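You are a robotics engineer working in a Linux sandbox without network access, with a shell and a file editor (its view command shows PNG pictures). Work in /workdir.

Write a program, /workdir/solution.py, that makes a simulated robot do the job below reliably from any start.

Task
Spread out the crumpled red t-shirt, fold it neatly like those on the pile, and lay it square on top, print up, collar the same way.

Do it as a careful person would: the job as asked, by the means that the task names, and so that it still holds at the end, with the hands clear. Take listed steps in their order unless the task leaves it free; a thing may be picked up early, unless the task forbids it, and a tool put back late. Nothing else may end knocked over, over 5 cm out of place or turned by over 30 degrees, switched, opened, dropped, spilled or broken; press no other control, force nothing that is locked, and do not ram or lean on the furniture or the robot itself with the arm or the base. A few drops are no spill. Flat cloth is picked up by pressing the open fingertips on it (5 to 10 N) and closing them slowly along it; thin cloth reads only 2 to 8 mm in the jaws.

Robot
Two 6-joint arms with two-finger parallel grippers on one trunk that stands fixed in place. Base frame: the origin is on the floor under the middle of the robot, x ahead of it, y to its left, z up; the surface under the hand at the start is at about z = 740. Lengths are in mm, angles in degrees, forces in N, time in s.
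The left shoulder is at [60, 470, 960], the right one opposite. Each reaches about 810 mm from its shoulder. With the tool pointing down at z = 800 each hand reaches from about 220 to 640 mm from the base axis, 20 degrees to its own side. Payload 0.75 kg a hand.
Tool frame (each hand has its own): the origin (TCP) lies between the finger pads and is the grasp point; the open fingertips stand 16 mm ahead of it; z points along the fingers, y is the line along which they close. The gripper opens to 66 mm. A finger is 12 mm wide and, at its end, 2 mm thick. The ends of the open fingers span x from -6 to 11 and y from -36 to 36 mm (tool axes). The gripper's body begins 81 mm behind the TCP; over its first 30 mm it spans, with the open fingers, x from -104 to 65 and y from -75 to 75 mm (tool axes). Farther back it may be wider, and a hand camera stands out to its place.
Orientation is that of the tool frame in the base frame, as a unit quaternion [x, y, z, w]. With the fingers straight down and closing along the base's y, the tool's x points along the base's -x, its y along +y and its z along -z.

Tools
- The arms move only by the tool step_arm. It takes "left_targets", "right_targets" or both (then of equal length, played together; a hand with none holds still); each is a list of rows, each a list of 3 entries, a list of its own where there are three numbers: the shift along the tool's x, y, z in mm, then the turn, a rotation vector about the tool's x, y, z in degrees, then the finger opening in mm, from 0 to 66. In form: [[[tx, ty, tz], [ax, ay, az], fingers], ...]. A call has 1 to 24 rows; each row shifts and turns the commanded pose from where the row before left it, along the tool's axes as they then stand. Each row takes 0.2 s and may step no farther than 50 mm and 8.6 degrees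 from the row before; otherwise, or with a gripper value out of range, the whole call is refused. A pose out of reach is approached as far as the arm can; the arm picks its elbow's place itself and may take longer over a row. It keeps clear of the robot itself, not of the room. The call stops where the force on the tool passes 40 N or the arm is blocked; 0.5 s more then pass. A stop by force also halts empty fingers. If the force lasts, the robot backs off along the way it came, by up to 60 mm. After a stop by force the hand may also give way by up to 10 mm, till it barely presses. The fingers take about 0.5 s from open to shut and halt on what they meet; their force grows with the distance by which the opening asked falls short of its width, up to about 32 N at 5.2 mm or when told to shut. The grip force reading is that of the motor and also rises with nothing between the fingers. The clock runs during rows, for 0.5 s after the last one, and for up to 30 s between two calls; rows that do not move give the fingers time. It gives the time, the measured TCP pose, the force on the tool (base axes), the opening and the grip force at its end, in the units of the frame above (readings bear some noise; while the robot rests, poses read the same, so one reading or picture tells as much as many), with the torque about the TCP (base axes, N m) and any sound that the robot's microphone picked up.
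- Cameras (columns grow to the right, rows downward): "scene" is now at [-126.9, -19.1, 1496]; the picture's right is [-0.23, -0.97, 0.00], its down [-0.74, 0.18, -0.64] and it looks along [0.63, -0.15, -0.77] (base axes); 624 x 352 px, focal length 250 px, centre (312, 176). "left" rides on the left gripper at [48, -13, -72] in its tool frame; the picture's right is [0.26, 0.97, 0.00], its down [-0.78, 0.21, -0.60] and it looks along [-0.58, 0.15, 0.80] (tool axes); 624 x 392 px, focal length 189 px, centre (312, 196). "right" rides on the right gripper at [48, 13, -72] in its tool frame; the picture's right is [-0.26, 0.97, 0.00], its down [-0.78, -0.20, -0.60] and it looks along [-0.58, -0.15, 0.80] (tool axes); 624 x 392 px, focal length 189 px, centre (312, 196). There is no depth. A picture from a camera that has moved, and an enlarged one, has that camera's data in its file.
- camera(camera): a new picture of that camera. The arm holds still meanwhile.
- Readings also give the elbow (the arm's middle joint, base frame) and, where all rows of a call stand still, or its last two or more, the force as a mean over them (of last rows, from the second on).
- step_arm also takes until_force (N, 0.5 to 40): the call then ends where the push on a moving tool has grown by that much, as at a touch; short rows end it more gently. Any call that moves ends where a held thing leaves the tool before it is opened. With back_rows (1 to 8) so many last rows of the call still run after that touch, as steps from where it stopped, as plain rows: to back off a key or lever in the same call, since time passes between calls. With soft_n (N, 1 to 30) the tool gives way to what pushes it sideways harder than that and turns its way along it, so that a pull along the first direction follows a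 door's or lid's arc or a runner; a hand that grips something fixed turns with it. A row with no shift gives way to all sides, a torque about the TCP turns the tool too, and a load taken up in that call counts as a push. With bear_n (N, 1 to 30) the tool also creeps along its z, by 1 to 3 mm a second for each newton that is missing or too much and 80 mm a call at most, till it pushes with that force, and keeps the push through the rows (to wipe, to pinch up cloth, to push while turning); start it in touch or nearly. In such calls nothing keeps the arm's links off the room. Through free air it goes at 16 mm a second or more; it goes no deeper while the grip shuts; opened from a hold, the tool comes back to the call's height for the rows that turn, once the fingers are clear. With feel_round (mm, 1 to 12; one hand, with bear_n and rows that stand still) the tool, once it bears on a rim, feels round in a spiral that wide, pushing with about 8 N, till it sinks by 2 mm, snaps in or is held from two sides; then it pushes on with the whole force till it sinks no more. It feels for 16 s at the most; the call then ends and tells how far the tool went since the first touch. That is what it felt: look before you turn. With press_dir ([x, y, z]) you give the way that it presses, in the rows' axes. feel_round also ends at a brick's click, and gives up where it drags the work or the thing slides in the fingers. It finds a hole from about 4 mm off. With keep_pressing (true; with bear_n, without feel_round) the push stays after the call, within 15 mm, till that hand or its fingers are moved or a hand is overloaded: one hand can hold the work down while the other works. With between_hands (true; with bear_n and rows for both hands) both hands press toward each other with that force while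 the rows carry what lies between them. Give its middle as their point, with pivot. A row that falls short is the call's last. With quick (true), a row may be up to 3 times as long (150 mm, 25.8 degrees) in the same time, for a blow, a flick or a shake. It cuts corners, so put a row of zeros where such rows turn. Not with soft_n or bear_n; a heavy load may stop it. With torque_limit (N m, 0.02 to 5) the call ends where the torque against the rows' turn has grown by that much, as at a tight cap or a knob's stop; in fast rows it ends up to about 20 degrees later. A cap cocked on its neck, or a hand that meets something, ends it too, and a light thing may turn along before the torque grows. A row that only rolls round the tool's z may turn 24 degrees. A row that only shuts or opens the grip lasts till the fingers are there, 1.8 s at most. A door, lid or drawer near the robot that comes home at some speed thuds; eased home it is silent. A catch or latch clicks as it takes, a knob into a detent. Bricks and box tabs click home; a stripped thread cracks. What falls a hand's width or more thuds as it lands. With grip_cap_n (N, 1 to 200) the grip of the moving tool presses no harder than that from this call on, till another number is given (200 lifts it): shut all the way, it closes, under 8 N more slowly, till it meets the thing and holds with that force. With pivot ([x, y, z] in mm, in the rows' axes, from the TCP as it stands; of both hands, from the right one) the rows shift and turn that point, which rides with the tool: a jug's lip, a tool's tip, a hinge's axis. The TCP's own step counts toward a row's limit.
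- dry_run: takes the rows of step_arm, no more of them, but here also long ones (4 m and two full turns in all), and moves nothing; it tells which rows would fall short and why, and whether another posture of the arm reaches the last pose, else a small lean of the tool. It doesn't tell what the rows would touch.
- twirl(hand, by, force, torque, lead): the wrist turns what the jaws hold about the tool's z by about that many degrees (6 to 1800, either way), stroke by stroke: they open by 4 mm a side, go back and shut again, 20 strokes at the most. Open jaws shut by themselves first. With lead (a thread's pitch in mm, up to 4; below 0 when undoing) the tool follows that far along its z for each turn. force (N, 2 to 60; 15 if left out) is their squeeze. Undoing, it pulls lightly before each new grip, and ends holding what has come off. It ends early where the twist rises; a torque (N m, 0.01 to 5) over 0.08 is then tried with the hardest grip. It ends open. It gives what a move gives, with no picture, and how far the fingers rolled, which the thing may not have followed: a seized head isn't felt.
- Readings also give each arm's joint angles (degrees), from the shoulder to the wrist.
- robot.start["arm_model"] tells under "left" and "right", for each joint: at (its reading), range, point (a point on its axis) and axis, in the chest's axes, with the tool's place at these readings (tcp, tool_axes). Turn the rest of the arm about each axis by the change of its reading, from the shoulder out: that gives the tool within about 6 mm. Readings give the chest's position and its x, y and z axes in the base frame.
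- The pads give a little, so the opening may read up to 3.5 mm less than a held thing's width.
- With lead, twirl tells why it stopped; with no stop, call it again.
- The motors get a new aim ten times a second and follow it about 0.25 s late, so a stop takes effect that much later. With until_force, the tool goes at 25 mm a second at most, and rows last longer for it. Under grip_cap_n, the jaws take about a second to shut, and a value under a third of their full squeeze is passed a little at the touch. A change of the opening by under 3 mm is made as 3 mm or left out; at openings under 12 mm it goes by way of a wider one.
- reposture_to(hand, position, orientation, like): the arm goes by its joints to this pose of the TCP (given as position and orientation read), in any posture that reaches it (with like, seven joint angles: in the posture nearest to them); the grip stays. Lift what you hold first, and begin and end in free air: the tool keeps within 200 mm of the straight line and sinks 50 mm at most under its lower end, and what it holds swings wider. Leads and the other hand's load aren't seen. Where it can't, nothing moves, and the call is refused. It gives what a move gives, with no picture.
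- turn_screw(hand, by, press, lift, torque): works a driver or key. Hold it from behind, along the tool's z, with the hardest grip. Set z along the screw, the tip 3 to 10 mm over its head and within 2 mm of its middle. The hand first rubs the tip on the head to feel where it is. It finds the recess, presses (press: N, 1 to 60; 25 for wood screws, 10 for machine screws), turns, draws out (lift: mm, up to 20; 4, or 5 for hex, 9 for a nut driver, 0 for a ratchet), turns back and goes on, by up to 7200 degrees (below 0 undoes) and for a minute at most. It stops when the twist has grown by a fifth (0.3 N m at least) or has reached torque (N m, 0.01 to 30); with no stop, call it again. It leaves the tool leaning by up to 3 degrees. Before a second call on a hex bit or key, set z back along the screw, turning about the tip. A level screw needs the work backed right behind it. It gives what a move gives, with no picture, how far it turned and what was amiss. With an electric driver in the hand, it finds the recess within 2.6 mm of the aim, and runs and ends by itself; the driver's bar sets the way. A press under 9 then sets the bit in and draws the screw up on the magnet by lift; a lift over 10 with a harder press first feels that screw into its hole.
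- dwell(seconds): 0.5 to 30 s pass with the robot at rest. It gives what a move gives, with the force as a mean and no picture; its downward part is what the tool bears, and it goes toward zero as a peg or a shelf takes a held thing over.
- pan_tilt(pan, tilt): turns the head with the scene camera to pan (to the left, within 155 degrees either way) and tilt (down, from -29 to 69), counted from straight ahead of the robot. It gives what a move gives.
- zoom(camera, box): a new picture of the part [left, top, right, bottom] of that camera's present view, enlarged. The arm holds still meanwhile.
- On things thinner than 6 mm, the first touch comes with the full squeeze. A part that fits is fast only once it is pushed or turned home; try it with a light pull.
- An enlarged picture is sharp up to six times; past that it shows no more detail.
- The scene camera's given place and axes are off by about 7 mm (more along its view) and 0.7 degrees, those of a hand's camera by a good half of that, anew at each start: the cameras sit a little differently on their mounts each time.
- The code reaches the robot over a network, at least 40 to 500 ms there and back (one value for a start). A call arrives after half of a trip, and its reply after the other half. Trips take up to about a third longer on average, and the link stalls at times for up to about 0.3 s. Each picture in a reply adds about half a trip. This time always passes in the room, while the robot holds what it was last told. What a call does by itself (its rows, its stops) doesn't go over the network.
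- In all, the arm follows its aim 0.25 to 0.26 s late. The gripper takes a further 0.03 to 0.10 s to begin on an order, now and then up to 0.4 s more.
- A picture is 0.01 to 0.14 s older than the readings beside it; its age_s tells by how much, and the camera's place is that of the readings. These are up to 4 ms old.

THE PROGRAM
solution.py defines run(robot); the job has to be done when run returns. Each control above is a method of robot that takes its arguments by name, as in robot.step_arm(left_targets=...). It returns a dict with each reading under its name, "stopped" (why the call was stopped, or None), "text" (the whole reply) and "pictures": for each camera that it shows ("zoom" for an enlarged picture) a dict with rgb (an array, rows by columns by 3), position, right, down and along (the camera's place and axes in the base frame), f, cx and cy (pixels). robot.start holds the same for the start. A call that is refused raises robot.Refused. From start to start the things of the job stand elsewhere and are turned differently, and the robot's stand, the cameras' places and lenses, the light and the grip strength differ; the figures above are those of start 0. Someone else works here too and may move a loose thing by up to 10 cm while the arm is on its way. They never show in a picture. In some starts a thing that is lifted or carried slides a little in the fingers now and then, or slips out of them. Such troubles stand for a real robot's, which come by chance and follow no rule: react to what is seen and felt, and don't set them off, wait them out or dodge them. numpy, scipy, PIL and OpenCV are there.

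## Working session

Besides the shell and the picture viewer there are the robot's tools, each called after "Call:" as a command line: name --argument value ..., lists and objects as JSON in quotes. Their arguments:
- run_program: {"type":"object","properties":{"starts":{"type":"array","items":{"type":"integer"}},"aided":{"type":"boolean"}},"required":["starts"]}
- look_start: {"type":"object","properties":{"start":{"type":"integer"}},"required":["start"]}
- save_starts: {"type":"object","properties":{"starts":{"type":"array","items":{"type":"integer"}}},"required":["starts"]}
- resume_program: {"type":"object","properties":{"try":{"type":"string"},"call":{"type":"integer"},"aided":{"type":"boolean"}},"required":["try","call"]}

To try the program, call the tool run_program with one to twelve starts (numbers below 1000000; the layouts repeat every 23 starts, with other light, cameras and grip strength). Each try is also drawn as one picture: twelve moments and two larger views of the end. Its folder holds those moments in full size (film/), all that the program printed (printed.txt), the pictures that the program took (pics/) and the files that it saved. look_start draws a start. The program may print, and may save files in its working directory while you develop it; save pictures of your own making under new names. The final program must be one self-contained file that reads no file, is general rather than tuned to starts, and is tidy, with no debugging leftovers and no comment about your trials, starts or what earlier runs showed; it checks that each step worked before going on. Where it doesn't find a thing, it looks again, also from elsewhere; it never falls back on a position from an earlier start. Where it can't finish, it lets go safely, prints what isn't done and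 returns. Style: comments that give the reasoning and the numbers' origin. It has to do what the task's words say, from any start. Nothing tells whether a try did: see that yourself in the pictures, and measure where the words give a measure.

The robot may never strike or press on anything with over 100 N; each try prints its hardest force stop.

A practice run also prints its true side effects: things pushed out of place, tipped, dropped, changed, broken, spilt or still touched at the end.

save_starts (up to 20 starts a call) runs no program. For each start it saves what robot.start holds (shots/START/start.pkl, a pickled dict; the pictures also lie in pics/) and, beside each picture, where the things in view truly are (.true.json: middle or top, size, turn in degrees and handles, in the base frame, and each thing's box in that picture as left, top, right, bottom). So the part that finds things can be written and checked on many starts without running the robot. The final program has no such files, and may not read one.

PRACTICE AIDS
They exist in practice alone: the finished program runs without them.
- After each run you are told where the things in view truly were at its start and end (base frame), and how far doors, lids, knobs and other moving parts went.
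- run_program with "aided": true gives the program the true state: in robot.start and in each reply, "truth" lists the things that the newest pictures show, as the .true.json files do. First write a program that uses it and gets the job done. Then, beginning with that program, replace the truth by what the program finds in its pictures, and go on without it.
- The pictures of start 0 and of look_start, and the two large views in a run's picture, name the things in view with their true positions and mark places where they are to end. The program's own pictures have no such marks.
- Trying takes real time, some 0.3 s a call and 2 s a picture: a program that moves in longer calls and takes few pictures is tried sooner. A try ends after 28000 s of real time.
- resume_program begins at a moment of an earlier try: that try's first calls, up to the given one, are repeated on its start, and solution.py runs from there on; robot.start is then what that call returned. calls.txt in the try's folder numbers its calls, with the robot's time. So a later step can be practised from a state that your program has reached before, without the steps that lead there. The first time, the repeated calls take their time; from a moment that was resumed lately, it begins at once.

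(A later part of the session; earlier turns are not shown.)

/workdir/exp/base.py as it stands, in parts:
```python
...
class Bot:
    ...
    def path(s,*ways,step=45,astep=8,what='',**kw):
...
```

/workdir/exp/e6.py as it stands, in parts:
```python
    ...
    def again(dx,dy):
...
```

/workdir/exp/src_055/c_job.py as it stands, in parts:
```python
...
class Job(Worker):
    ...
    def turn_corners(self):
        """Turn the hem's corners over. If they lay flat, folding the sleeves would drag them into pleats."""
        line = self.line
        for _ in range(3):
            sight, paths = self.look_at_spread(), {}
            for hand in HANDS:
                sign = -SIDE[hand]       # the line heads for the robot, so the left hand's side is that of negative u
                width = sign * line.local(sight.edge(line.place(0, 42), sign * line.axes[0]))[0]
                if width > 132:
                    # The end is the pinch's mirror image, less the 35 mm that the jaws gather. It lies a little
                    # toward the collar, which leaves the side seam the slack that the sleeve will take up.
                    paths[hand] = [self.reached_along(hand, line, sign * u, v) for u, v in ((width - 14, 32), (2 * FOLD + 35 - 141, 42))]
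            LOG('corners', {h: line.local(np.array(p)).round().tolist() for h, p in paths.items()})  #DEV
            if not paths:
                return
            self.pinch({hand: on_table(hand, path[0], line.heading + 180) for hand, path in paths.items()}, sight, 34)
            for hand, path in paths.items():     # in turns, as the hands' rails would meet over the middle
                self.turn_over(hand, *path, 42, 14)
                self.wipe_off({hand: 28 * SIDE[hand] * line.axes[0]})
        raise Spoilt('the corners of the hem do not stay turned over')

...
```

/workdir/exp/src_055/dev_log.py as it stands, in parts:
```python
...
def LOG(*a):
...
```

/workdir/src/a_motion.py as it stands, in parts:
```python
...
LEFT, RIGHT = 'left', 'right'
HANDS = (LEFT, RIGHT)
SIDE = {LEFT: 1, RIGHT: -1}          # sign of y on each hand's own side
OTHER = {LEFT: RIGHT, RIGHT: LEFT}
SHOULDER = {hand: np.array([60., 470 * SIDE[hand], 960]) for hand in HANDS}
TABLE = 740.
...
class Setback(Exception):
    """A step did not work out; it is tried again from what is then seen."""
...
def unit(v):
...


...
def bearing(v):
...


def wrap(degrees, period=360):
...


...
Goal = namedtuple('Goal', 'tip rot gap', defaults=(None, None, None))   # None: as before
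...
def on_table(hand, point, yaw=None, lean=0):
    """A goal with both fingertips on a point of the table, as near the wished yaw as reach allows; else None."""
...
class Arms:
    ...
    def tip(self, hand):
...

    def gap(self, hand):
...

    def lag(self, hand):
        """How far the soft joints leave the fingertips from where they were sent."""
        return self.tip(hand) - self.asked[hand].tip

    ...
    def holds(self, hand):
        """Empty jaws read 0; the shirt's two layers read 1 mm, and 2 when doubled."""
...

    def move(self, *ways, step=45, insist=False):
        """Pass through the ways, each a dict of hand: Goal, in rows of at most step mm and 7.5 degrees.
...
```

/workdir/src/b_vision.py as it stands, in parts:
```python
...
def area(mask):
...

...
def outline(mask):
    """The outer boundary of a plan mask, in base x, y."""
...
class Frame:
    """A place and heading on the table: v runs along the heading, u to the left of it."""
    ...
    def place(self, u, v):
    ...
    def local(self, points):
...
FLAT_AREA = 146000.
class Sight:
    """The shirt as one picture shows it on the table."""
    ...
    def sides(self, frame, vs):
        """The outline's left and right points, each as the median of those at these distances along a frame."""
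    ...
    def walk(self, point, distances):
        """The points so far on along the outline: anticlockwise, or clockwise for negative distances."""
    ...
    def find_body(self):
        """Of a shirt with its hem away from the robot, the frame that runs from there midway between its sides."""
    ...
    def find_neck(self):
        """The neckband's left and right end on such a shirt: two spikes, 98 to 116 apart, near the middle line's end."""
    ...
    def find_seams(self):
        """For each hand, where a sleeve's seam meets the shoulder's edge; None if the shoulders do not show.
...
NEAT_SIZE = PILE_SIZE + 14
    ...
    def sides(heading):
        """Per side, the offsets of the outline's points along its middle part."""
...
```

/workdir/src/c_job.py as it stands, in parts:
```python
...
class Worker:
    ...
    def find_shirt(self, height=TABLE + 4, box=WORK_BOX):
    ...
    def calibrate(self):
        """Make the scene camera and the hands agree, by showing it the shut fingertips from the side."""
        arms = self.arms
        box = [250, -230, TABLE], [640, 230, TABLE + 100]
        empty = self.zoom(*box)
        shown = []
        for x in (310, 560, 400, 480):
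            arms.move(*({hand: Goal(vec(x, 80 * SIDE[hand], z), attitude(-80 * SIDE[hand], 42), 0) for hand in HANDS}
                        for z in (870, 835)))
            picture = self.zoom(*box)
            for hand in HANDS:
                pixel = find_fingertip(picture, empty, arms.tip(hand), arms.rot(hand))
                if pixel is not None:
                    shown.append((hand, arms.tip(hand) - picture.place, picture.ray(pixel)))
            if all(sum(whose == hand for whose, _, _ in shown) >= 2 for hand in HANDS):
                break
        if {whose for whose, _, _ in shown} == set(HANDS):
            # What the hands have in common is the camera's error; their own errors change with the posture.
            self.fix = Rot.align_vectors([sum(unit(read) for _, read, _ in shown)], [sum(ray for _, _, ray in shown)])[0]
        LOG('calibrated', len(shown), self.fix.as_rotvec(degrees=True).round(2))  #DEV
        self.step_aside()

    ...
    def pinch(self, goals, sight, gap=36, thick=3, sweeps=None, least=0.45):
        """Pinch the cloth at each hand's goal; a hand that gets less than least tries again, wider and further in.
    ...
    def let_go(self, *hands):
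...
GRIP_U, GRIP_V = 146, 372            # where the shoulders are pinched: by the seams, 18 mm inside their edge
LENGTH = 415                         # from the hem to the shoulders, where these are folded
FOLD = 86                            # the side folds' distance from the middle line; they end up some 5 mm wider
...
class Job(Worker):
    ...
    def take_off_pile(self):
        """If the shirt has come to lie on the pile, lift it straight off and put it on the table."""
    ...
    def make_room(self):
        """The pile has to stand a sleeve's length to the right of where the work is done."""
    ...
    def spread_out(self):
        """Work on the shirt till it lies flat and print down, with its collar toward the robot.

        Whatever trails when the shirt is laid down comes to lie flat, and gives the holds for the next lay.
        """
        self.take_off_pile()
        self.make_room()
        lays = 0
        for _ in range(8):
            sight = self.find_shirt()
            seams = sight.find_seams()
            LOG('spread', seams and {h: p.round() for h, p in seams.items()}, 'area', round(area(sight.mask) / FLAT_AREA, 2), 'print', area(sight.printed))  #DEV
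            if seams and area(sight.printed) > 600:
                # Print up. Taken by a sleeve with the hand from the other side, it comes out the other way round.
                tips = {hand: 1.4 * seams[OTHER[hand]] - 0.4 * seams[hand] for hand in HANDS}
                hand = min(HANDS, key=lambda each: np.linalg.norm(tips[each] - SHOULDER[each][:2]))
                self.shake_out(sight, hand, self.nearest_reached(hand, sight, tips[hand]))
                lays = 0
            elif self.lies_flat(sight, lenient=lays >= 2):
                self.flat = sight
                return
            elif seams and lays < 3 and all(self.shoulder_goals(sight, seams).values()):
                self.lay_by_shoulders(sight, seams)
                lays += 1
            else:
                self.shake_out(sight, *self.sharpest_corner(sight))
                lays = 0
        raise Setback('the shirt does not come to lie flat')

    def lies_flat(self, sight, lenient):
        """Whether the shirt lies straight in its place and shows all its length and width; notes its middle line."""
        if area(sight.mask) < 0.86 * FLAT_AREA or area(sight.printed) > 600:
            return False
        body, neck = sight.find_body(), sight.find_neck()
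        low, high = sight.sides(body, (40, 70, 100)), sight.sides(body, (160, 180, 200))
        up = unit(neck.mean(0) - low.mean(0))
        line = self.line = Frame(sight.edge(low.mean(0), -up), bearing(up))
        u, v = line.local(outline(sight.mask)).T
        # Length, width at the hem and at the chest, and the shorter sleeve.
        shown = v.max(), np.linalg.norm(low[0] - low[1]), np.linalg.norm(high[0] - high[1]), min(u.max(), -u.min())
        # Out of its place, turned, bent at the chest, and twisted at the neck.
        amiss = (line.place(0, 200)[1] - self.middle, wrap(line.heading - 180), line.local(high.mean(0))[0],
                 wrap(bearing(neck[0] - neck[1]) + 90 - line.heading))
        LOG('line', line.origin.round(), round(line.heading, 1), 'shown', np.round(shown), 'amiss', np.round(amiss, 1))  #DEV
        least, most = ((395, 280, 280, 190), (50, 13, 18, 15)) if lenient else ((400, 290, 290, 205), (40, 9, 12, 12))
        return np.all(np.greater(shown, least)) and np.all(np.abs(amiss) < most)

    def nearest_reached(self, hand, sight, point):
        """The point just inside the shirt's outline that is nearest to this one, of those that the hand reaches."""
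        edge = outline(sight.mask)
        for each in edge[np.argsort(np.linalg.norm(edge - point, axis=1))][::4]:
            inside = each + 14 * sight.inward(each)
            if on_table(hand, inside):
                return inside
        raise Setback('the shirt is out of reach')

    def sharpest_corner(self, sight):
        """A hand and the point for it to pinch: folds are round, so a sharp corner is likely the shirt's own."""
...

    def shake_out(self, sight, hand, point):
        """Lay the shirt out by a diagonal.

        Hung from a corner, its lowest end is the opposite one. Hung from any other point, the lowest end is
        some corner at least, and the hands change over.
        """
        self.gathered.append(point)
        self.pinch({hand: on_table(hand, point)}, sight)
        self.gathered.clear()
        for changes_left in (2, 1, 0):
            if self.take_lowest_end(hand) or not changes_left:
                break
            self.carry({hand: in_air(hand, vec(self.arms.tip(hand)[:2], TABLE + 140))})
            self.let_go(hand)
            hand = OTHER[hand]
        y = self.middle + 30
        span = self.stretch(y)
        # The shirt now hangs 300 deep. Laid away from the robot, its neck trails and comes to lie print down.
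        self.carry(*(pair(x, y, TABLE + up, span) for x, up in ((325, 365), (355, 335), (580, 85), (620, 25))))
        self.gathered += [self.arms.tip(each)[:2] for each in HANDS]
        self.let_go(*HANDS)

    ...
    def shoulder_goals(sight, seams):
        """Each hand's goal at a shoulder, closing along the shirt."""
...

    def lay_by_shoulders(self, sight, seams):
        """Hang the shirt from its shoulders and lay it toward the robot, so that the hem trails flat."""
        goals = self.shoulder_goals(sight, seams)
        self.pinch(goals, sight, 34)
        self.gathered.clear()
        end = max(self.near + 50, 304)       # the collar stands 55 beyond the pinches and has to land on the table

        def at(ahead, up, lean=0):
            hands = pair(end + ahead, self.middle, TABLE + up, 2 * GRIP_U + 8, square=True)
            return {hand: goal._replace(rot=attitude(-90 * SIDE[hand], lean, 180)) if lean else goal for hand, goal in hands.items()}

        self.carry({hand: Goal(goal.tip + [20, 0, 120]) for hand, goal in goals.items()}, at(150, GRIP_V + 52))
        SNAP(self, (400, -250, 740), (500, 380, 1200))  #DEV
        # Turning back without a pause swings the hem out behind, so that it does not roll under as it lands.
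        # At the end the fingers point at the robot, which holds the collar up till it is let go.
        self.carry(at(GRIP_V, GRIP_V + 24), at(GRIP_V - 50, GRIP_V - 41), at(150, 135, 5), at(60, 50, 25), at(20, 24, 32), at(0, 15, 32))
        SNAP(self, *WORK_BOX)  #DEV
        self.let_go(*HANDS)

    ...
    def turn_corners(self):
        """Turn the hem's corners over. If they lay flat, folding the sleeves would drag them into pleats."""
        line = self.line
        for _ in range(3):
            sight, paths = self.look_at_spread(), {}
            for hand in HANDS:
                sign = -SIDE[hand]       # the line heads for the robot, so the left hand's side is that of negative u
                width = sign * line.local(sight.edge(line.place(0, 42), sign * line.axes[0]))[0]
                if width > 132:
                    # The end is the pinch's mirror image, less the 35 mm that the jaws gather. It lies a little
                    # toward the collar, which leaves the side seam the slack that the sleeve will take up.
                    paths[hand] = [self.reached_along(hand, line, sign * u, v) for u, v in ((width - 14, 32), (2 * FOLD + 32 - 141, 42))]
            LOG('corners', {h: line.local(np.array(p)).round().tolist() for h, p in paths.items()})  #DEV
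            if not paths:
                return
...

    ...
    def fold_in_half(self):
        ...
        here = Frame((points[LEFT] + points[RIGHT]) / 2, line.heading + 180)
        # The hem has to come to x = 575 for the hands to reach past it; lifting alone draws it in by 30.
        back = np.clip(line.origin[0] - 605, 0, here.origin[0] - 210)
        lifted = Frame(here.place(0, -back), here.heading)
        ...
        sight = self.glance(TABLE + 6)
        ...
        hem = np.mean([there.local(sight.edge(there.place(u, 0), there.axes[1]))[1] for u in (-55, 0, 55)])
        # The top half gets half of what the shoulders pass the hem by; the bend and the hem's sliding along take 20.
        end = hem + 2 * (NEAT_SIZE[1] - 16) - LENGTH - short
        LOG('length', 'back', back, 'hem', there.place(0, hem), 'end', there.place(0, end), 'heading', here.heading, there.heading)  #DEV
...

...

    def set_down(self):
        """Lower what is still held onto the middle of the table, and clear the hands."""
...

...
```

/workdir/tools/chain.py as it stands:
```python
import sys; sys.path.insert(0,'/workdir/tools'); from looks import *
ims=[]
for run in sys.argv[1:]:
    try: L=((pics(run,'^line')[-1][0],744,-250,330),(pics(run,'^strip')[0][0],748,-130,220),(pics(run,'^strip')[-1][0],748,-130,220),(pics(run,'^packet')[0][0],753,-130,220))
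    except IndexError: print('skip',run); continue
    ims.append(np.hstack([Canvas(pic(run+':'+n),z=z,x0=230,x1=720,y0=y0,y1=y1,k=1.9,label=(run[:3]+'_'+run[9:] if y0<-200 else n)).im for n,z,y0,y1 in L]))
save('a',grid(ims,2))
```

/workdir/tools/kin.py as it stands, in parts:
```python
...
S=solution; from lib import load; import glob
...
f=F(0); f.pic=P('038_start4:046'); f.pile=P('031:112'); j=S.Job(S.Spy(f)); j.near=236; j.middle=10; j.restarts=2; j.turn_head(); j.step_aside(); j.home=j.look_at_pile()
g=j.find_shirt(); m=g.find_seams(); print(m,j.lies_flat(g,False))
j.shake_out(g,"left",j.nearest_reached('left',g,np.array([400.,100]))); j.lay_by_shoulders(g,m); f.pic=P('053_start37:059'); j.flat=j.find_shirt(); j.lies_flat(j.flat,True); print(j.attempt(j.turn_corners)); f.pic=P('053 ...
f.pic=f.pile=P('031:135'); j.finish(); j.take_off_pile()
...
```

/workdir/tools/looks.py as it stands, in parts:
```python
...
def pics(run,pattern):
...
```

View /workdir/view/b.png

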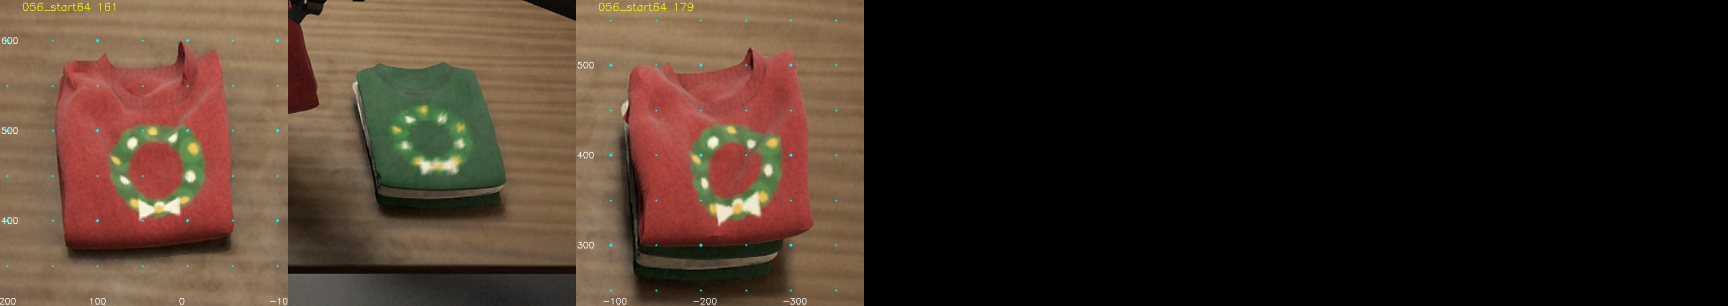

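View /workdir/view/a.png

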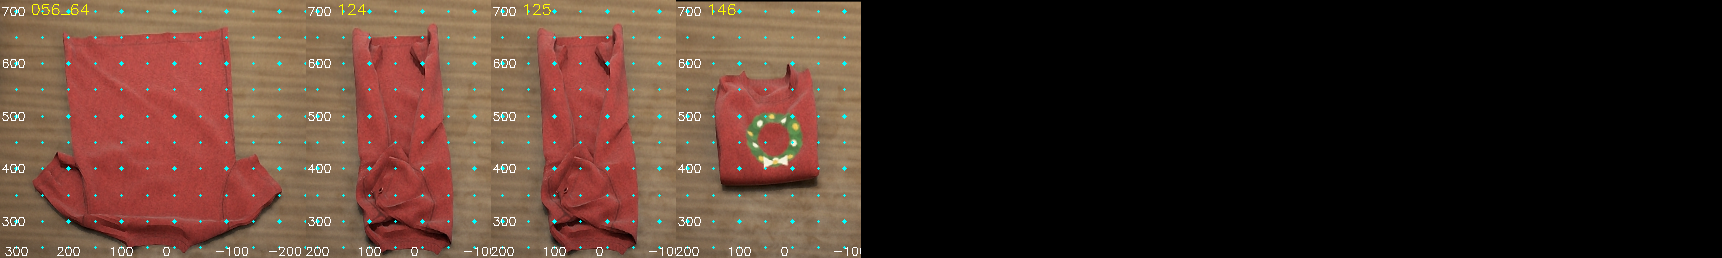

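```bash
cd /workdir; for r in runs/04[3-8]* runs/052* runs/05[56]*; do awk -v r=${r:5} '/^strip/{s=$0} /^length/{l=$0; want=1} /^packet/&&want{print r; print "   ",s; print "   ",l; print "   ",$0; want=0} /^on pile/&&!o{print "   ",$0; o=1}' $r/log.txt | sed 's/\([0-9]\.[0-9]\)[0-9]*/\1/g' | cut -c1-130; done
```

```text
043_start16
    strip [645.   9.] -174.8 length 413.0 top 92.0 all 94.0
    length back 39.9 hem [582.2  -4.4] end [606.1  -2.3]
    packet [535. -20.] 12.7 [181. 224.] out 5.6 print 3064.0
    on pile [ 12. -15.] -6.0 [180. 196.] out 6.0
043_start7
    strip [683.  -1.] -175.2 length 430.0 top 89.0 all 99.0
    length back 77.7 hem [572.4 -29.7] end [585.6 -28.6]
    packet [500. -40.] 5.3 [194. 216.] out 4.2 print 3756.0
    on pile [39. -8.] 7.5 [223. 210.] out 9.9
044_start0
    strip [652.  34.] -177.8 length 428.0 top 90.0 all 92.0
    length back 45.4 hem [568.3  23.2] end [579.3  23.3] heading 2.2 0.5
    packet [494.  19.] 4.2 [183. 219.] out 4.4 print 3204.0
    on pile [ 25. -19.] -1.0 [196. 223.] out 23.4
044_start20
    strip [684.   6.] -179.3 length 434.0 top 90.0 all 92.0
    length back 79.2 hem [570.5  -3.7] end [564.0  -3.3] heading 0.6 -3.8
    packet [484.  -3.] 3.2 [175. 207.] out 20.7 print 3524.0
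    on pile [ 9. -2.] -6.5 [193. 210.] out 7.6
045_start13
    strip [648.  55.] -173.0 length 414.0 top 88.0 all 88.0
    length back 43.1 hem [578.3  48.2] end [589.2  49.6] heading 6.9 6.9
    packet [520.  35.] 14.5 [184. 218.] out 3.1 print 3768.0
045_start14
    strip [687.  48.] -178.0 length 449.0 top 85.0 all 95.0
    length back 81.3 hem [553.4   50.8] end [537.3  50.2 ] heading 1.9 1.9
    packet [478.  53.] -4.5 [177. 207.] out 19.1 print 3264.0
046_start30
    strip [691.  48.] 178.3 length 439.0 top 92.0 all 100.0
    length back 85.6 hem [566.6  61.8] end [561.4   62.0] heading -1.7 -1.7
    packet [482.  57.] -1.2 [182. 212.] out 2.5 print 3292.0
    on pile [ 19. -26.] -2.0 [180. 243.] out 12.0
047_start31
    strip [665.  44.] 179.1 length 428.0 top 93.0 all 97.0
    length back 59.5 hem [572.8  54.6] end [583.8  54.5] heading -0.9 -0.9
    packet [504.  64.] 6.1 [205. 225.] out 4.8 print 3084.0
    on pile [0. 2.] 10.0 [202. 218.] out 5.4
047_start39
    strip [675.  28.] -177.4 length 427.0 top 97.0 all 100.0
    length back 70.1 hem [571.2   -2.1] end [582.2  -1.6 ] heading 2.6 2.6
    packet [503. -11.] 7.1 [193. 218.] out 11.1 print 3644.0
    on pile [-15. -17.] 9.5 [206. 207.] out 7.8
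048_start43
    strip [675.  39.] -177.1 length 412.0 top 91.0 all 94.0
    length back 69.6 hem [575.6  16.5] end [584.1  16.9] heading 2.8 2.8
    packet [492.   7.] 5.9 [194. 212.] out 2.4 print 2432.0
    on pile [11.  7.] -4.5 [199. 205.] out 8.5 edges [ 28.  -2.   2. -12.]
052_start37
    strip [687.  54.] -178.0 length 427.0 top 90.0 all 121.0
    length back 81.8 hem [565.2  43.9] end [572.8   44.1] heading 2.0 2.0
    packet [490.  39.] 12.0 [191. 209.] out 24.6 print 4072.0
    on pile [-2. -1.] 0.0 [179. 206.] out 24.0 edges [-2. 20. -6.  0.]
052_start62
    strip [648.  25.] -177.4 length 409.0 top 93.0 all 93.0
    length back 43.1 hem [575.9   32.3] end [586.9  32.8] heading 2.6 2.6
    packet [510.  27.] 9.1 [209. 204.] out 17.7 print 2516.0
055_start65
    strip [665.  44.] 178.6 length 436.0 top 92.0 all 96.0
    length back 46.3 hem [580.5  52.1] end [591.5  51.8] heading -1.3 -1.3
    packet [507.  56.] 2.6 [190. 223.] out 9.2 print 2848.0
    on pile [-18.   5.] -4.0 [179. 226.] out 26.8 edges [10. 22. 10.  4.]
056_start64
    strip [653.  44.] -177.3 length 418.0 top 97.0 all 97.0
    length back 47.5 hem [564.4  53.1] end [575.4  53.6] heading 2.6 2.6
    packet [476.  49.] 4.2 [190. 207.] out 2.7 print 3680.0
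    on pile [-7. -1.] 1.5 [191. 199.] out 8.7 edges [ 4. 12. -8. -5.]
```

```bash
cd /workdir; python - <<'EOF'
def sub(path, old, new):
    s=open(path).read(); assert s.count(old)==1,(s.count(old),old); open(path,'w').write(s.replace(old,new))
M,J='src/a_motion.py','src/c_job.py'
s=open(J).read()
a=s.index("        self.take_off_pile()\n        self.make_room()"); b=s.index("    def nearest_reached(")
s=s[:a]+'''        self.take_off_pile()
        self.make_room()
        lays = 0                         # by the shoulders, since the last by a diagonal
        for _ in range(9):
            sight = self.find_shirt()
            whole, straight = self.judge_spread(sight)
            if whole and straight:
                self.flat = sight
                return
            seams = sight.find_seams()
            LOG('spread', seams and {h: p.round() for h, p in seams.items()}, 'area', round(area(sight.mask) / FLAT_AREA, 2), 'print', area(sight.printed))  #DEV
            # Shoulders that have rolled under only get worse when they are pinched again.
            spread = lays > 0 or area(sight.mask) > 0.8 * FLAT_AREA
            try:
                if (seams and area(sight.printed) < 600 and (whole or not spread) and lays < 2
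                        and all(self.shoulder_goals(sight, seams).values())):
                    lays += 1
                    self.lay_by_shoulders(sight, seams, whole)
                else:
                    lays = 0
                    self.shake_out(sight, *self.best_hold(sight, seams, spread))
            except Setback:
                # If one hand still has the shirt in the air, that hold is as good a beginning as any.
                holding = [hand for hand in self.aloft() if self.arms.holds(hand)]
                if len(holding) != 1:
                    raise
                LOG('SETBACK in spread, going on with', holding)  #DEV
                lays = 0
                self.let_go(OTHER[holding[0]])
                self.lay_by_diagonal(holding[0])
        raise Setback('the shirt does not come to lie flat')

    def judge_spread(self, sight):
        """Whether the shirt shows all its length and width, and whether it lies straight; notes its middle line."""
        if area(sight.mask) < 0.86 * FLAT_AREA or area(sight.printed) > 600:
            return False, False
        body, neck = sight.find_body(), sight.find_neck()
        low, high = sight.sides(body, (40, 70, 100)), sight.sides(body, (160, 180, 200))
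        up = unit(neck.mean(0) - low.mean(0))
        line = self.line = Frame(sight.edge(low.mean(0), -up), bearing(up))
        u, v = line.local(outline(sight.mask)).T
        # Length, width at the hem and at the chest, and the shorter sleeve: 435, 315, 315 and 255 at best.
        shown = v.max(), np.linalg.norm(low[0] - low[1]), np.linalg.norm(high[0] - high[1]), min(u.max(), -u.min())
        # Out of its place, turned, bent at the chest, and twisted at the neck.
        amiss = (line.place(0, 200)[1] - self.middle, wrap(line.heading - 180), line.local(high.mean(0))[0],
                 wrap(bearing(neck[0] - neck[1]) + 90 - line.heading))
        LOG('line', line.origin.round(), round(line.heading, 1), 'shown', np.round(shown), 'amiss', np.round(amiss, 1))  #DEV
        return np.greater(shown, (400, 280, 280, 175)).all(), np.less(np.abs(amiss), (48, 12, 18, 15)).all()

    def best_hold(self, sight, seams, spread):
        """A hand, and the corner of the shirt for it to pinch."""
        if seams and area(sight.printed) > 600:
            # Print up. Taken by a sleeve with the hand from the other side, it comes out the other way round.
            tips = {hand: 1.4 * seams[OTHER[hand]] - 0.4 * seams[hand] for hand in HANDS}
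            hand = min(HANDS, key=lambda each: np.linalg.norm(tips[each] - SHOULDER[each][:2]))
            return hand, self.nearest_reached(hand, sight, tips[hand])
        if spread:               # the hem has trailed, so the far left corner is one of its own
            edge = outline(sight.mask)
            return LEFT, self.nearest_reached(LEFT, sight, edge[np.argmax(edge @ [1, 0.8])])
        return self.sharpest_corner(sight)

'''+s[b:]
a=s.index("    def shake_out(self"); b=s.index("        for changes_left in (2, 1, 0):")
s=s[:a]+'''    def shake_out(self, sight, hand, point):
        self.gathered.append(point)
        self.pinch({hand: on_table(hand, point)}, sight)
        self.lay_by_diagonal(hand)

    def lay_by_diagonal(self, hand):
        """Lay the shirt, which this hand holds, out by a diagonal.

        Hung from a corner, its lowest end is the opposite one. Hung from any other point, the lowest end is
        some corner at least, and the hands change over.
        """
        self.gathered.clear()
'''+s[b:]
open(J,'w').write(s)
sub(J,"""    def lay_by_shoulders(self, sight, seams):""","""    def lay_by_shoulders(self, sight, seams, flat):""")
sub(J,"""        self.pinch(goals, sight, 34)
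        self.gathered.clear()
""","""        self.pinch(goals, sight, 34)
        self.gathered.clear()
        span = np.linalg.norm(goals[LEFT].tip - goals[RIGHT].tip) + 12 if flat else 2 * GRIP_U + 8
        for hand in HANDS:
            # A shoulder alone is under 7.5 thick; else a ridge has been caught too, and those end short of the neck.
            if self.arms.thickness(hand) > 8:
                LOG('thick hold', hand)  #DEV
                self.arms.move({hand: Goal(self.arms.asked[hand].tip + [0, 0, 6], gap=34)})
                goals[hand] = self.shoulder_goals(sight, {**seams, hand: sight.walk(seams[hand], 24 * SIDE[hand])})[hand]
                self.pinch({hand: goals[hand]}, sight, 30)
                span -= 14
""")
sub(J,"TABLE + up, 2 * GRIP_U + 8, square=True)","TABLE + up, span, square=True)")
sub(M,"""    def lag(self, hand):""",'''    def thickness(self, hand):
        """Of the cloth in the jaws, which yields by about 0.1 mm to a newton."""
        return self.gap(hand) + 0.1 * self.reading[hand + '_grip_force']

    def lag(self, hand):''')
sub(J,"""    def set_down(self):""",'''    def aloft(self):
        """The hands that are shut and higher than any fold takes them."""
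        return [hand for hand in HANDS if self.arms.asked[hand].gap == 0 and self.arms.tip(hand)[2] > TABLE + 135]

    def set_down(self):''')
sub(J,"""        arms = self.arms
        holding = [hand for hand in HANDS if arms.asked[hand].gap == 0 and arms.tip(hand)[2] > TABLE + 135]
""","""        arms, holding = self.arms, self.aloft()
""")
sub(J,"(2 * FOLD + 32 - 141, 42)","(2 * FOLD + 35 - 141, 42)")
sub(J,"line.origin[0] - 605","line.origin[0] - 598")
sub(J,"The hem has to come to x = 575","The hem has to come to x = 568")
sub(J,"the bend and the hem's sliding along take 20.","the bend and the hem's sliding along take 10.")
sub(J,"2 * (NEAT_SIZE[1] - 16) - LENGTH","2 * (NEAT_SIZE[1] - 10) - LENGTH")
EOF
sed -n '/def find_seams/,/^# ----/p' src/b_vision.py | head -12
sed -i 's/j.lies_flat(g,False)/j.judge_spread(g)/; s/j.lies_flat(j.flat,True)/j.judge_spread(j.flat)/; s/j.lay_by_shoulders(g,m)/j.lay_by_shoulders(g,m,False)/' tools/kin.py
./build.sh full; cd /tmp; rm -f log.txt; python /workdir/tools/kin.py 2>&1 | cut -c1-200 | head -60
cd /workdir; python - <<'EOF'
import sys; sys.path.insert(0,'/workdir/tools'); from looks import *
class R: start={h+k:v for h in S.HANDS for k,v in (('_grip_force',0),('_finger_gap',40),('_orientation',[0,1,0,0]),('_position',[300,0,900]))}
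j=S.Job(R()); j.middle=38; j.near=280; j.pile=S.Frame([456,-329],0)
for n,l in pics('056_start66','^spread'):
    g=S.Sight(pic('056_start66:'+n)); m=g.find_seams(); sp=S.area(g.mask)>0.8*S.FLAT_AREA
    print(n,j.judge_spread(g),j.best_hold(g,m,sp), m and {h:(m[h].round(),g.walk(m[h],24*S.SIDE[h]).round()) for h in m})
EOF
```

```text
    def find_seams(self):
        """For each hand, where a sleeve's seam meets the shoulder's edge; None if the shoulders do not show.

        Cloth bends but does not stretch, so a seam lies a known way along the outline: 100 from the neckband's end.
        """
        if area(self.mask) > 0.8 * FLAT_AREA:
            return {hand: self.walk(end, -100 * SIDE[hand]) for hand, end in zip(HANDS, self.find_neck())}
        # From a sleeve's tip that trails they lie 128 and up to 430 on; only that edge runs so far without a corner.
        edge, found = outline(self.mask), []
        for hand in HANDS:
            tip = edge[np.argmax(edge @ [-1, 0.7 * SIDE[hand]])]
            cuff, cut, near, neck, end, *beyond = self.walk(tip, SIDE[hand] * vec(-40, 40, 128, 200, 400, range(430, 330, -5)))
{'left': array([374.57199759,  37.76847323]), 'right': array([ 542.61444958, -196.80683084])} (False, False)
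turn_corners: the corners of the hem do not stay turned over
the corners of the hem do not stay turned over
The shirt lies folded on the pile.
1 t=0.0 real=0 pan_tilt turn_head
2 t= real=0 camera turn_head
3 t=2.7 real=0 step_arm step_aside | l [300, 470, 980] F[0, 0, 0] gap 40.0/0 w[0, 94, 52] | r [300, -470, 980] F[0, 0, 0] gap 40.0/0 w[0, 90, 52]
4 t= real=0 zoom zoom<search
pile at [ 349. -222.] 12
5 t= real=0 zoom zoom<search
chain left 59 198 383
chain right 76 197 236
6 t=5.8 real=0 step_arm pinch<shake_out | l [373, 88, 785] F[0, 0, 0] gap 36.0/0 w[0, 94, 52]
7 t= real=0 zoom zoom<glance
8 t=6.9 real=0 step_arm press<press_and_shut | l [373, 88, 741] F[0, 0, 10] gap 36.0/0 w[0, 94, 52]
9 t=8.2 real=0 step_arm press<press_and_shut | l [373, 88, 740] F[0, 0, 10] gap 2.3/30 w[0, 94, 52]
10 t=11.7 real=0 step_arm carry<take_lowest_end | l [365, -75, 1300] F[0, 0, 0] gap 2.3/30 w[0, 94, 52]
11 t=14.8 real=0 step_arm carry<take_lowest_end | l [365, 190, 1110] F[0, 0, 0] gap 2.3/30 w[0, 94, 52]
12 t= real=0 zoom zoom<glance
trail 344.0
13 t=17.9 real=0 step_arm pinch<take_lowest_end | r [486, -121, 785] F[0, 0, 0] gap 40.0/0 w[0, 90, 52]
14 t= real=0 zoom zoom<glance
15 t=19.0 real=0 step_arm press<press_and_shut | r [486, -121, 740] F[0, 0, 10] gap 40.0/0 w[0, 90, 52]
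16 t=20.3 real=0 step_arm press<press_and_shut | r [486, -121, 739] F[0, 0, 10] gap 2.3/30 w[0, 90, 52]
17 t=23.4 real=0 step_arm carry<stretch | l [520, 289, 1140] F[0, 0, 0] gap 2.3/30 w[0, 94, 52] | r [520, -209, 1140] F[0, 0, 0] gap 2.3/30 w[0, 90, 52]
18 t= real=0 zoom zoom<stretch
span 498.88105389741764 sag 286.0 slack 437.2237930517163
19 t=27.3 real=0 step_arm carry<lay_by_diagonal | l [620, 289, 765] F[0, 0, 0] gap 2.3/30 w[0, 94, 52] | r [620, -209, 765] F[0, 0, 0] gap 2.3/30 w[0, 90, 52]
20 t=28.2 real=0 step_arm let_go<lay_by_diagonal | l [620, 289, 765] F[0, 0, 0] gap 30.0/0 w[0, 94, 52] | r [620, -209, 765] F[0, 0, 0] gap 30.0/0 w[0, 90, 52]
21 t=31.5 real=0 step_arm step_aside<let_go | l [300, 470, 980] F[0, 0, 0] gap 40.0/0 w[0, 94, 52] | r [300, -470, 980] F[0, 0, 0] gap 40.0/0 w[0, 90, 52]
22 t=36.0 real=0 step_arm pinch<lay_by_shoulders | l [390, 48, 785] F[0, 0, 0] gap 34.0/0 w[0, 94, 52] | r [558, -186, 785] F[0, 0, 0] gap 34.0/0 w[0, 90, 52]
23 t= real=0 zoom zoom<glance
24 t=37.1 real=0 step_arm press<press_and_shut | l [390, 48, 741] F[0, 0, 10] gap 34.0/0 w[0, 94, 52] | r [558, -186, 740] F[0, 0, 10] gap 34.0/0 w[0, 90, 52]
25 t=38.4 real=0 step_arm press<press_and_shut | l [390, 48, 740] F[0, 0, 10] gap 2.3/30 w[0, 94, 52] | r [558, -186, 739] F[0, 0, 10] gap 2.3/30 w[0, 90, 52]
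26 t=41.3 real=0 step_arm carry<lay_by_shoulders | l [454, 160, 1164] F[0, 0, 0] gap 2.3/30 w[0, 94, 52] | r [454, -140, 1164] F[0, 0, 0] gap 2.3/30 w[0, 90, 52]
27 t= real=0 zoom zoom<SNAP
28 t=46.6 real=0 step_arm carry<lay_by_shoulders | l [304, 160, 755] F[0, 0, 10] gap 2.3/30 w[0, 94, 52] | r [304, -140, 755] F[0, 0, 10] gap 2.3/30 w[0, 90, 52]
29 t= real=0 zoom zoom<SNAP
30 t=47.5 real=0 step_arm let_go<lay_by_shoulders | l [304, 160, 755] F[0, 0, 10] gap 30.0/0 w[0, 94, 52] | r [304, -140, 755] F[0, 0, 10] gap 30.0/0 w[0, 90, 52]
31 t=51.6 real=0 step_arm step_aside<let_go | l [300, 470, 980] F[0, 0, 0] gap 40.0/0 w[0, 94, 52] | r [300, -470, 980] F[0, 0, 0] gap 40.0/0 w[0, 90, 52]
32 t= real=0 zoom zoom<search
line [696.  55.] -175.7 shown [435. 314. 318. 225.] amiss [30.3  4.3  1.9 -4.4]
33 t= real=0 zoom zoom<search
corners {'left': [[-141.0, 32.0], [-66.0, 42.0]], 'right': [[143.0, 36.0], [66.0, 86.0]]}
34 t=55.3 real=0 step_arm pinch<turn_corners | l [654, 193, 785] F[0, 0, 0] gap 34.0/0 w[0, 94, 52] | r [671, -90, 785] F[0, 0, 0] gap 34.0/0 w[0, 90, 52]
35 t= real=0 zoom zoom<glance
36 t=56.4 real=0 step_arm press<press_and_shut | l [654, 193, 740] F[0, 0, 10] gap 34.0/0 w[0, 94, 52] | r [671, -90, 739] F[0, 0, 10] gap 34.0/0 w[0, 90, 52]
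37 t=57.7 real=0 step_arm press<press_and_shut | l [654, 193, 738] F[0, 0, 10] gap 2.3/30 w[0, 94, 52] | r [671, -90, 736] F[0, 0, 10] gap 2.3/30 w[0, 90, 52]
38 t=59.6 real=0 step_arm carry<turn_over | l [650, 118, 754] F[0, 0, 10] gap 2.3/30 w[0, 94, 52]
39 t=61.3 real=0 step_arm wipe_off<turn_corners | l [652, 87, 794] F[0, 0, 0] gap 24.0/0 w[0, 94, 52]
40 t=64.8 real=0 step_arm step_aside<wipe_off | l [300, 470, 980] F[0, 0, 0] gap 40.0/0 w[0, 94, 52]
41 t=66.7 real=0 step_arm carry<turn_over | r [616, -17, 754] F[0, 0, 10] gap 2.3/30 w[0, 90, 52]
42 t=68.4 real=0 step_arm wipe_off<turn_corners | r [613, 14, 794] F[0, 0, 0] gap 24.0/0 w[0, 90, 52]
43 t=72.1 real=0 step_arm step_aside<wipe_off | r [300, -470, 980] F[0, 0, 0] gap 40.0/0 w[0, 90, 52]
44 t= real=0 zoom zoom<search
corners {'left': [[-141.0, 32.0], [-66.0, 42.0]], 'right': [[143.0, 36.0], [66.0, 86.0]]}
45 t=75.8 real=0 step_arm pinch<turn_corners | l [654, 193, 785] F[0, 0, 0] gap 34.0/0 w[0, 94, 52] | r [671, -90, 785] F[0, 0, 0] gap 34.0/0 w[0, 90, 52]
46 t= real=0 zoom zoom<glance
47 t=76.9 real=0 step_arm press<press_and_shut | l [654, 193, 740] F[0, 0, 10] gap 34.0/0 w[0, 94, 52] | r [671, -90, 739] F[0, 0, 10] gap 34.0/0 w[0, 90, 52]
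48 t=78.2 real=0 step_arm press<press_and_shut | l [654, 193, 738] F[0, 0, 10] gap 2.3/30 w[0, 94, 52] | r [671, -90, 736] F[0, 0, 10] gap 2.3/30 w[0, 90, 52]
025 (False, False) ('left', array([552.00372607, 285.50702167])) None
051 (False, False) ('left', array([630.25897599, 295.80339954])) {'left': (array([353.,  45.]), array([364.,  22.])), 'right': (array([ 525., -145.]), array([ 502., -134.]))}
066 (np.True_, np.True_) ('left', array([691.69235827, 126.52621923])) {'left': (array([310., 140.]), array([301., 118.])), 'right': (array([ 301., -134.]), array([ 302., -111.]))}
083 (False, False) ('left', array([691.3804293 , 161.93811619])) {'left': (array([318., 204.]), array([312., 181.])), 'right': (array([ 320., -101.]), array([320., -78.]))}
096 (False, False) ('left', array([676.96876878, 142.88267522])) {'left': (array([341., 243.]), array([327., 226.])), 'right': (array([318., -45.]), array([318., -22.]))}
153 (False, False) ('left', array([601.57919866, 251.00424919])) {'right': (array([360., 107.]), array([369., 128.])), 'left': (array([556., 234.]), array([534., 225.]))}
166 (False, False) ('left', array([563.32088961, 224.94701147])) {'left': (array([287., 174.]), array([282., 151.])), 'right': (array([ 304., -115.]), array([292., -96.]))}
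180 (np.False_, np.True_) ('left', array([642.35232157, 191.85493712])) {'left': (array([312., 192.]), array([302., 170.])), 'right': (array([ 295., -110.]), array([284., -88.]))}
197 (False, False) ('left', array([642.39671481, 202.16649678])) {'left': (array([308., 132.]), array([308., 108.])), 'right': (array([ 334., -156.]), array([ 323., -134.]))}
```

Call:
run_program --starts '[67,68]'

```text
start 67: the program ran to its end; ended at 271 s after 163 calls; force stops 0; side effects: none; picture: runs/057_start67/film.png
truly, at the start (base frame, mm): small red t-shirt middle [321.0, -49.0, 753.0], its own corners (two of the hem, then the upper outer ends) [[361.0, 87.0, 757.0], [245.0, -58.0, 741.0], [497.0, -13.0, 744.0], [351.0, -87.0, 756.0]], the middle of its top edge [350.0, -75.0, 750.0], 34% lying open; folded green t-shirt middle [370.0, -381.0, 792.0], turned -90.0 degrees; folded cream t-shirt middle [378.0, -375.0, 771.0], turned -89.0 degrees; folded green t-shirt middle [370.0, -383.0, 750.0], turned -91.0 degrees
truly, at the end (base frame, mm): small red t-shirt middle [351.0, -389.0, 819.0], its own corners (two of the hem, then the upper outer ends) [[424.0, -362.0, 810.0], [383.0, -431.0, 810.0], [395.0, -377.0, 807.0], [371.0, -418.0, 812.0]], the middle of its top edge [430.0, -397.0, 804.0], 24% lying open; folded green t-shirt middle [370.0, -373.0, 792.0], turned -90.0 degrees; folded cream t-shirt middle [377.0, -377.0, 771.0], turned -90.0 degrees; folded green t-shirt middle [373.0, -378.0, 750.0], turned -91.0 degrees; low laundry basket middle [640.0, 470.0, 777.0], turned -87.0 degrees
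The shirt lies folded on the pile.

start 68: the program ran to its end; ended at 299 s after 196 calls; force stops 0; side effects: none; picture: runs/057_start68/film.png
truly, at the start (base frame, mm): small red t-shirt middle [493.0, 100.0, 753.0], its own corners (two of the hem, then the upper outer ends) [[544.0, 231.0, 757.0], [417.0, 97.0, 741.0], [671.0, 120.0, 744.0], [520.0, 59.0, 755.0]], the middle of its top edge [519.0, 71.0, 750.0], 34% lying open; folded green t-shirt middle [470.0, -331.0, 792.0], turned -90.0 degrees; folded cream t-shirt middle [478.0, -325.0, 771.0], turned -89.0 degrees; folded green t-shirt middle [470.0, -333.0, 750.0], turned -91.0 degrees
truly, at the end (base frame, mm): small red t-shirt middle [440.0, -275.0, 814.0], its own corners (two of the hem, then the upper outer ends) [[482.0, -242.0, 816.0], [419.0, -301.0, 804.0], [421.0, -394.0, 809.0], [427.0, -285.0, 803.0]], the middle of its top edge [504.0, -231.0, 802.0], 22% lying open; folded green t-shirt middle [464.0, -325.0, 792.0], turned -88.0 degrees; folded cream t-shirt middle [466.0, -326.0, 771.0], turned -88.0 degrees; folded green t-shirt middle [453.0, -327.0, 750.0], turned -91.0 degrees
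Not done: the shirt does not lie square on the pile.
```

```bash
cd /workdir; for s in 67 68; do echo == $s; grep -v "truth\|^[0-9]* t=\|green\|^pushed\|^chain\|!! stopped.*as much\|^touch" runs/057_start$s/log.txt | sed 's/\([0-9]\.[0-9]\)[0-9]*/\1/g; s/np.float64//g' | cut -c1-250; done; python tools/tr.py 057_start67 057_start68; cp view/a.png view/b.png; python tools/chain.py 057_start67 057_start68
```

```text
== 67
calibrated 4 [-0.0  0.1 -0.0]
pile at [ 360. -381.] 3
pile [ 359.5 -380.6] 2.8 near 210.0
pile at [ 360. -381.] 3
spread None area 0.3 print 0.0
trail 204.0
span 386.3 sag 68.1 slack 32.0
span 415.1 sag 71.0 slack 32.3
spread {'left': array([379.,  40.]), 'right': array([ 535., -172.])} area 0.5 print 0.0
line [653.  38.] 178.2 shown [421. 315. 312. 235.] amiss [ 6.8 -1.8 -2.9 -0.5]
corners {'left': [[-145.0, 32.0], [-66.0, 42.0]], 'right': [[144.0, 32.0], [66.0, 42.0]]}
corners {}
fold at -195.0 96.1 91.9 shift [25. -7.] more 25.0
fold at -78.8 94.0 87.0 shift [ 2. -8.] more -2.2
   widths [(20, -91, 64), (75, -87, 66), (130, -89, 72), (185, -88, 73), (240, -86, 81), (295, -84, 85), (350, -84, 89), (405, -79, 80)]
strip [648.  33.] 178.2 length 425.0 top 88.0 all 93.0
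side left 93.2 -8.5
side right 73.3 198.2
side left 93.2 -8.5
side right 73.3 198.2
   widths [(20, -91, 64), (75, -88, 65), (130, -90, 71), (185, -88, 73), (240, -87, 81), (295, -85, 84), (350, -85, 88), (405, -79, 77)]
strip [648.  32.] 178.2 length 425.0 top 88.0 all 94.0
demand the sides are not folded in neatly True
length back 45.5 hem [559.5  44.1] end [582.5  43.4] heading -1.8 -1.8
packet [483.  46.] 4.2 [194. 214.] out 7.8 print 4064.0
demand the packet is not neat True
packet [483.  46.] 4.2 [194. 214.] out 7.9 print 4080.0
demand the packet is not neat True
pile at [ 359. -381.] 3
pile at [ 362. -212.] 0
packet [483.  46.] 3.7 [194. 213.] out 7.3 print 4024.0
demand the packet is not neat True
tail 141.6 grip [517.4  48.5] {'left': (78.0), 'right': (-81.3)} tops [97.3 90.3] outer [100.         103.3] sweeps {'left': (30.0), 'right': (30.0)}
pile at [ 362. -212.] 0
misfit 4.0
trial 0 [0. 0.] 13.5 miss 29.3 at [array([34., 32., 25.]), array([-49.,  33.,  21.])] grip 34.9
misfit 4.1
trial 1 [3. 3.] 3.0 miss 9.1 at [array([27., 42., 28.]), array([-54.,  28.,  20.])] grip 34.9
on pile [-3. -4.] -6.5 [173. 199.] out 11.9 edges [  8.   4. -13.  -2.]
demand None True
on pile [-3. -4.] -6.5 [172. 199.] out 11.9 edges [  8.   4. -13.  -2.]
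pile at [ 353. -401.] -1
pile at [ 355. -383.] 2
== 68
calibrated 4 [-0.2 -0.2 -0.1]
pile at [ 459. -333.] 2
pile [ 458.8 -332.7 ] 1.7 near 280.0
pile at [ 459. -333.] 2
spread None area 0.3 print 0.0
trail 206.0
span 415.9 sag 64.8 slack 26.9
span 440.2 sag 38.6 slack 9.0
spread {'left': array([419.,   4.]), 'right': array([ 555., -158.])} area 0.5 print 0.0
spread {'left': array([295., 178.]), 'right': array([305., -97.])} area 0.8 print 0.0
trail 180.0
span 402.0 sag 67.7 slack 30.3
span 429.4 sag 53.9 slack 18.0
spread {'left': array([365.,  83.]), 'right': array([ 530., -144.])} area 0.6 print 0.0
line [694.  55.] -178.5 shown [440. 316. 317. 245.] amiss [11.7  1.5  0.1 -4.7]
corners {'left': [[-147.0, 32.0], [-66.0, 42.0]], 'right': [[144.0, 32.0], [66.0, 82.0]]}
corners {}
fold at -218.9 93.0 84.0 shift [ 15. -14.] more 14.8
fold at -76.0 95.7 90.9 shift [ 3. -6.] more -3.4
   widths [(20, -84, 61), (75, -81, 78), (130, -83, 80), (185, -86, 79), (240, -86, 83), (295, -85, 84), (350, -87, 87), (405, -83, 87)]
strip [688.  45.] -178.5 length 432.0 top 87.0 all 87.0
side left 86.0 198.0
side right 81.0 160.4
side left 86.0 198.0
side right 81.0 160.4
   widths [(20, -83, 62), (75, -81, 78), (130, -82, 81), (185, -86, 79), (240, -85, 84), (295, -85, 84), (350, -86, 87), (405, -83, 87)]
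strip [688.  46.] -178.5 length 432.0 top 87.0 all 87.0
demand the sides are not folded in neatly True
length back 82.8 hem [563.0  33.6] end [579.6  34.0] heading 1.5 1.5
packet [492.  29.] 0.0 [186. 216.] out 8.0 print 3884.0
demand the packet is not neat True
packet [492.  29.] 0.0 [186. 215.] out 8.0 print 3892.0
demand the packet is not neat True
pile at [ 459. -333.] 2
pile at [ 443. -212.] 2
packet [492.  29.] 0.0 [186. 216.] out 8.0 print 3868.0
demand the packet is not neat True
tail 147.9 grip [531.9  29.0] {'left': (70.9), 'right': (-68.0)} tops [78.9 86.        ] outer [92.9 90.        ] sweeps {'left': (18.0), 'right': (22.0)}
pile at [ 447. -172.] -4
misfit 4.0
trial 0 [-22. -13.] -21.0 miss 69.3 at [array([47., 36., 19.]), array([-37.,  38.,  20.])] grip 39.9
misfit 4.0
trial 1 [  2. -15.] -7.5 miss 32.4 at [array([78., 34., 20.]), array([-3., 57., 20.])] grip 39.9
misfit 4.1
trial 2 [ 3. -0.] -7.5 miss 18.7 at [array([79., 48., 24.]), array([ 2., 76., 19.])] grip 39.9
on pile [37. -8.] 1.0 [170. 192.] out 22.0 edges [ 37. -24. -20.   4.]
demand the shirt does not lie square on the pile False
on pile [37. -8.] 1.0 [170. 192.] out 22.0 edges [ 37. -24. -20.   4.]
pile at [ 455. -350.] 0
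pile at [ 454. -317.] 6
```

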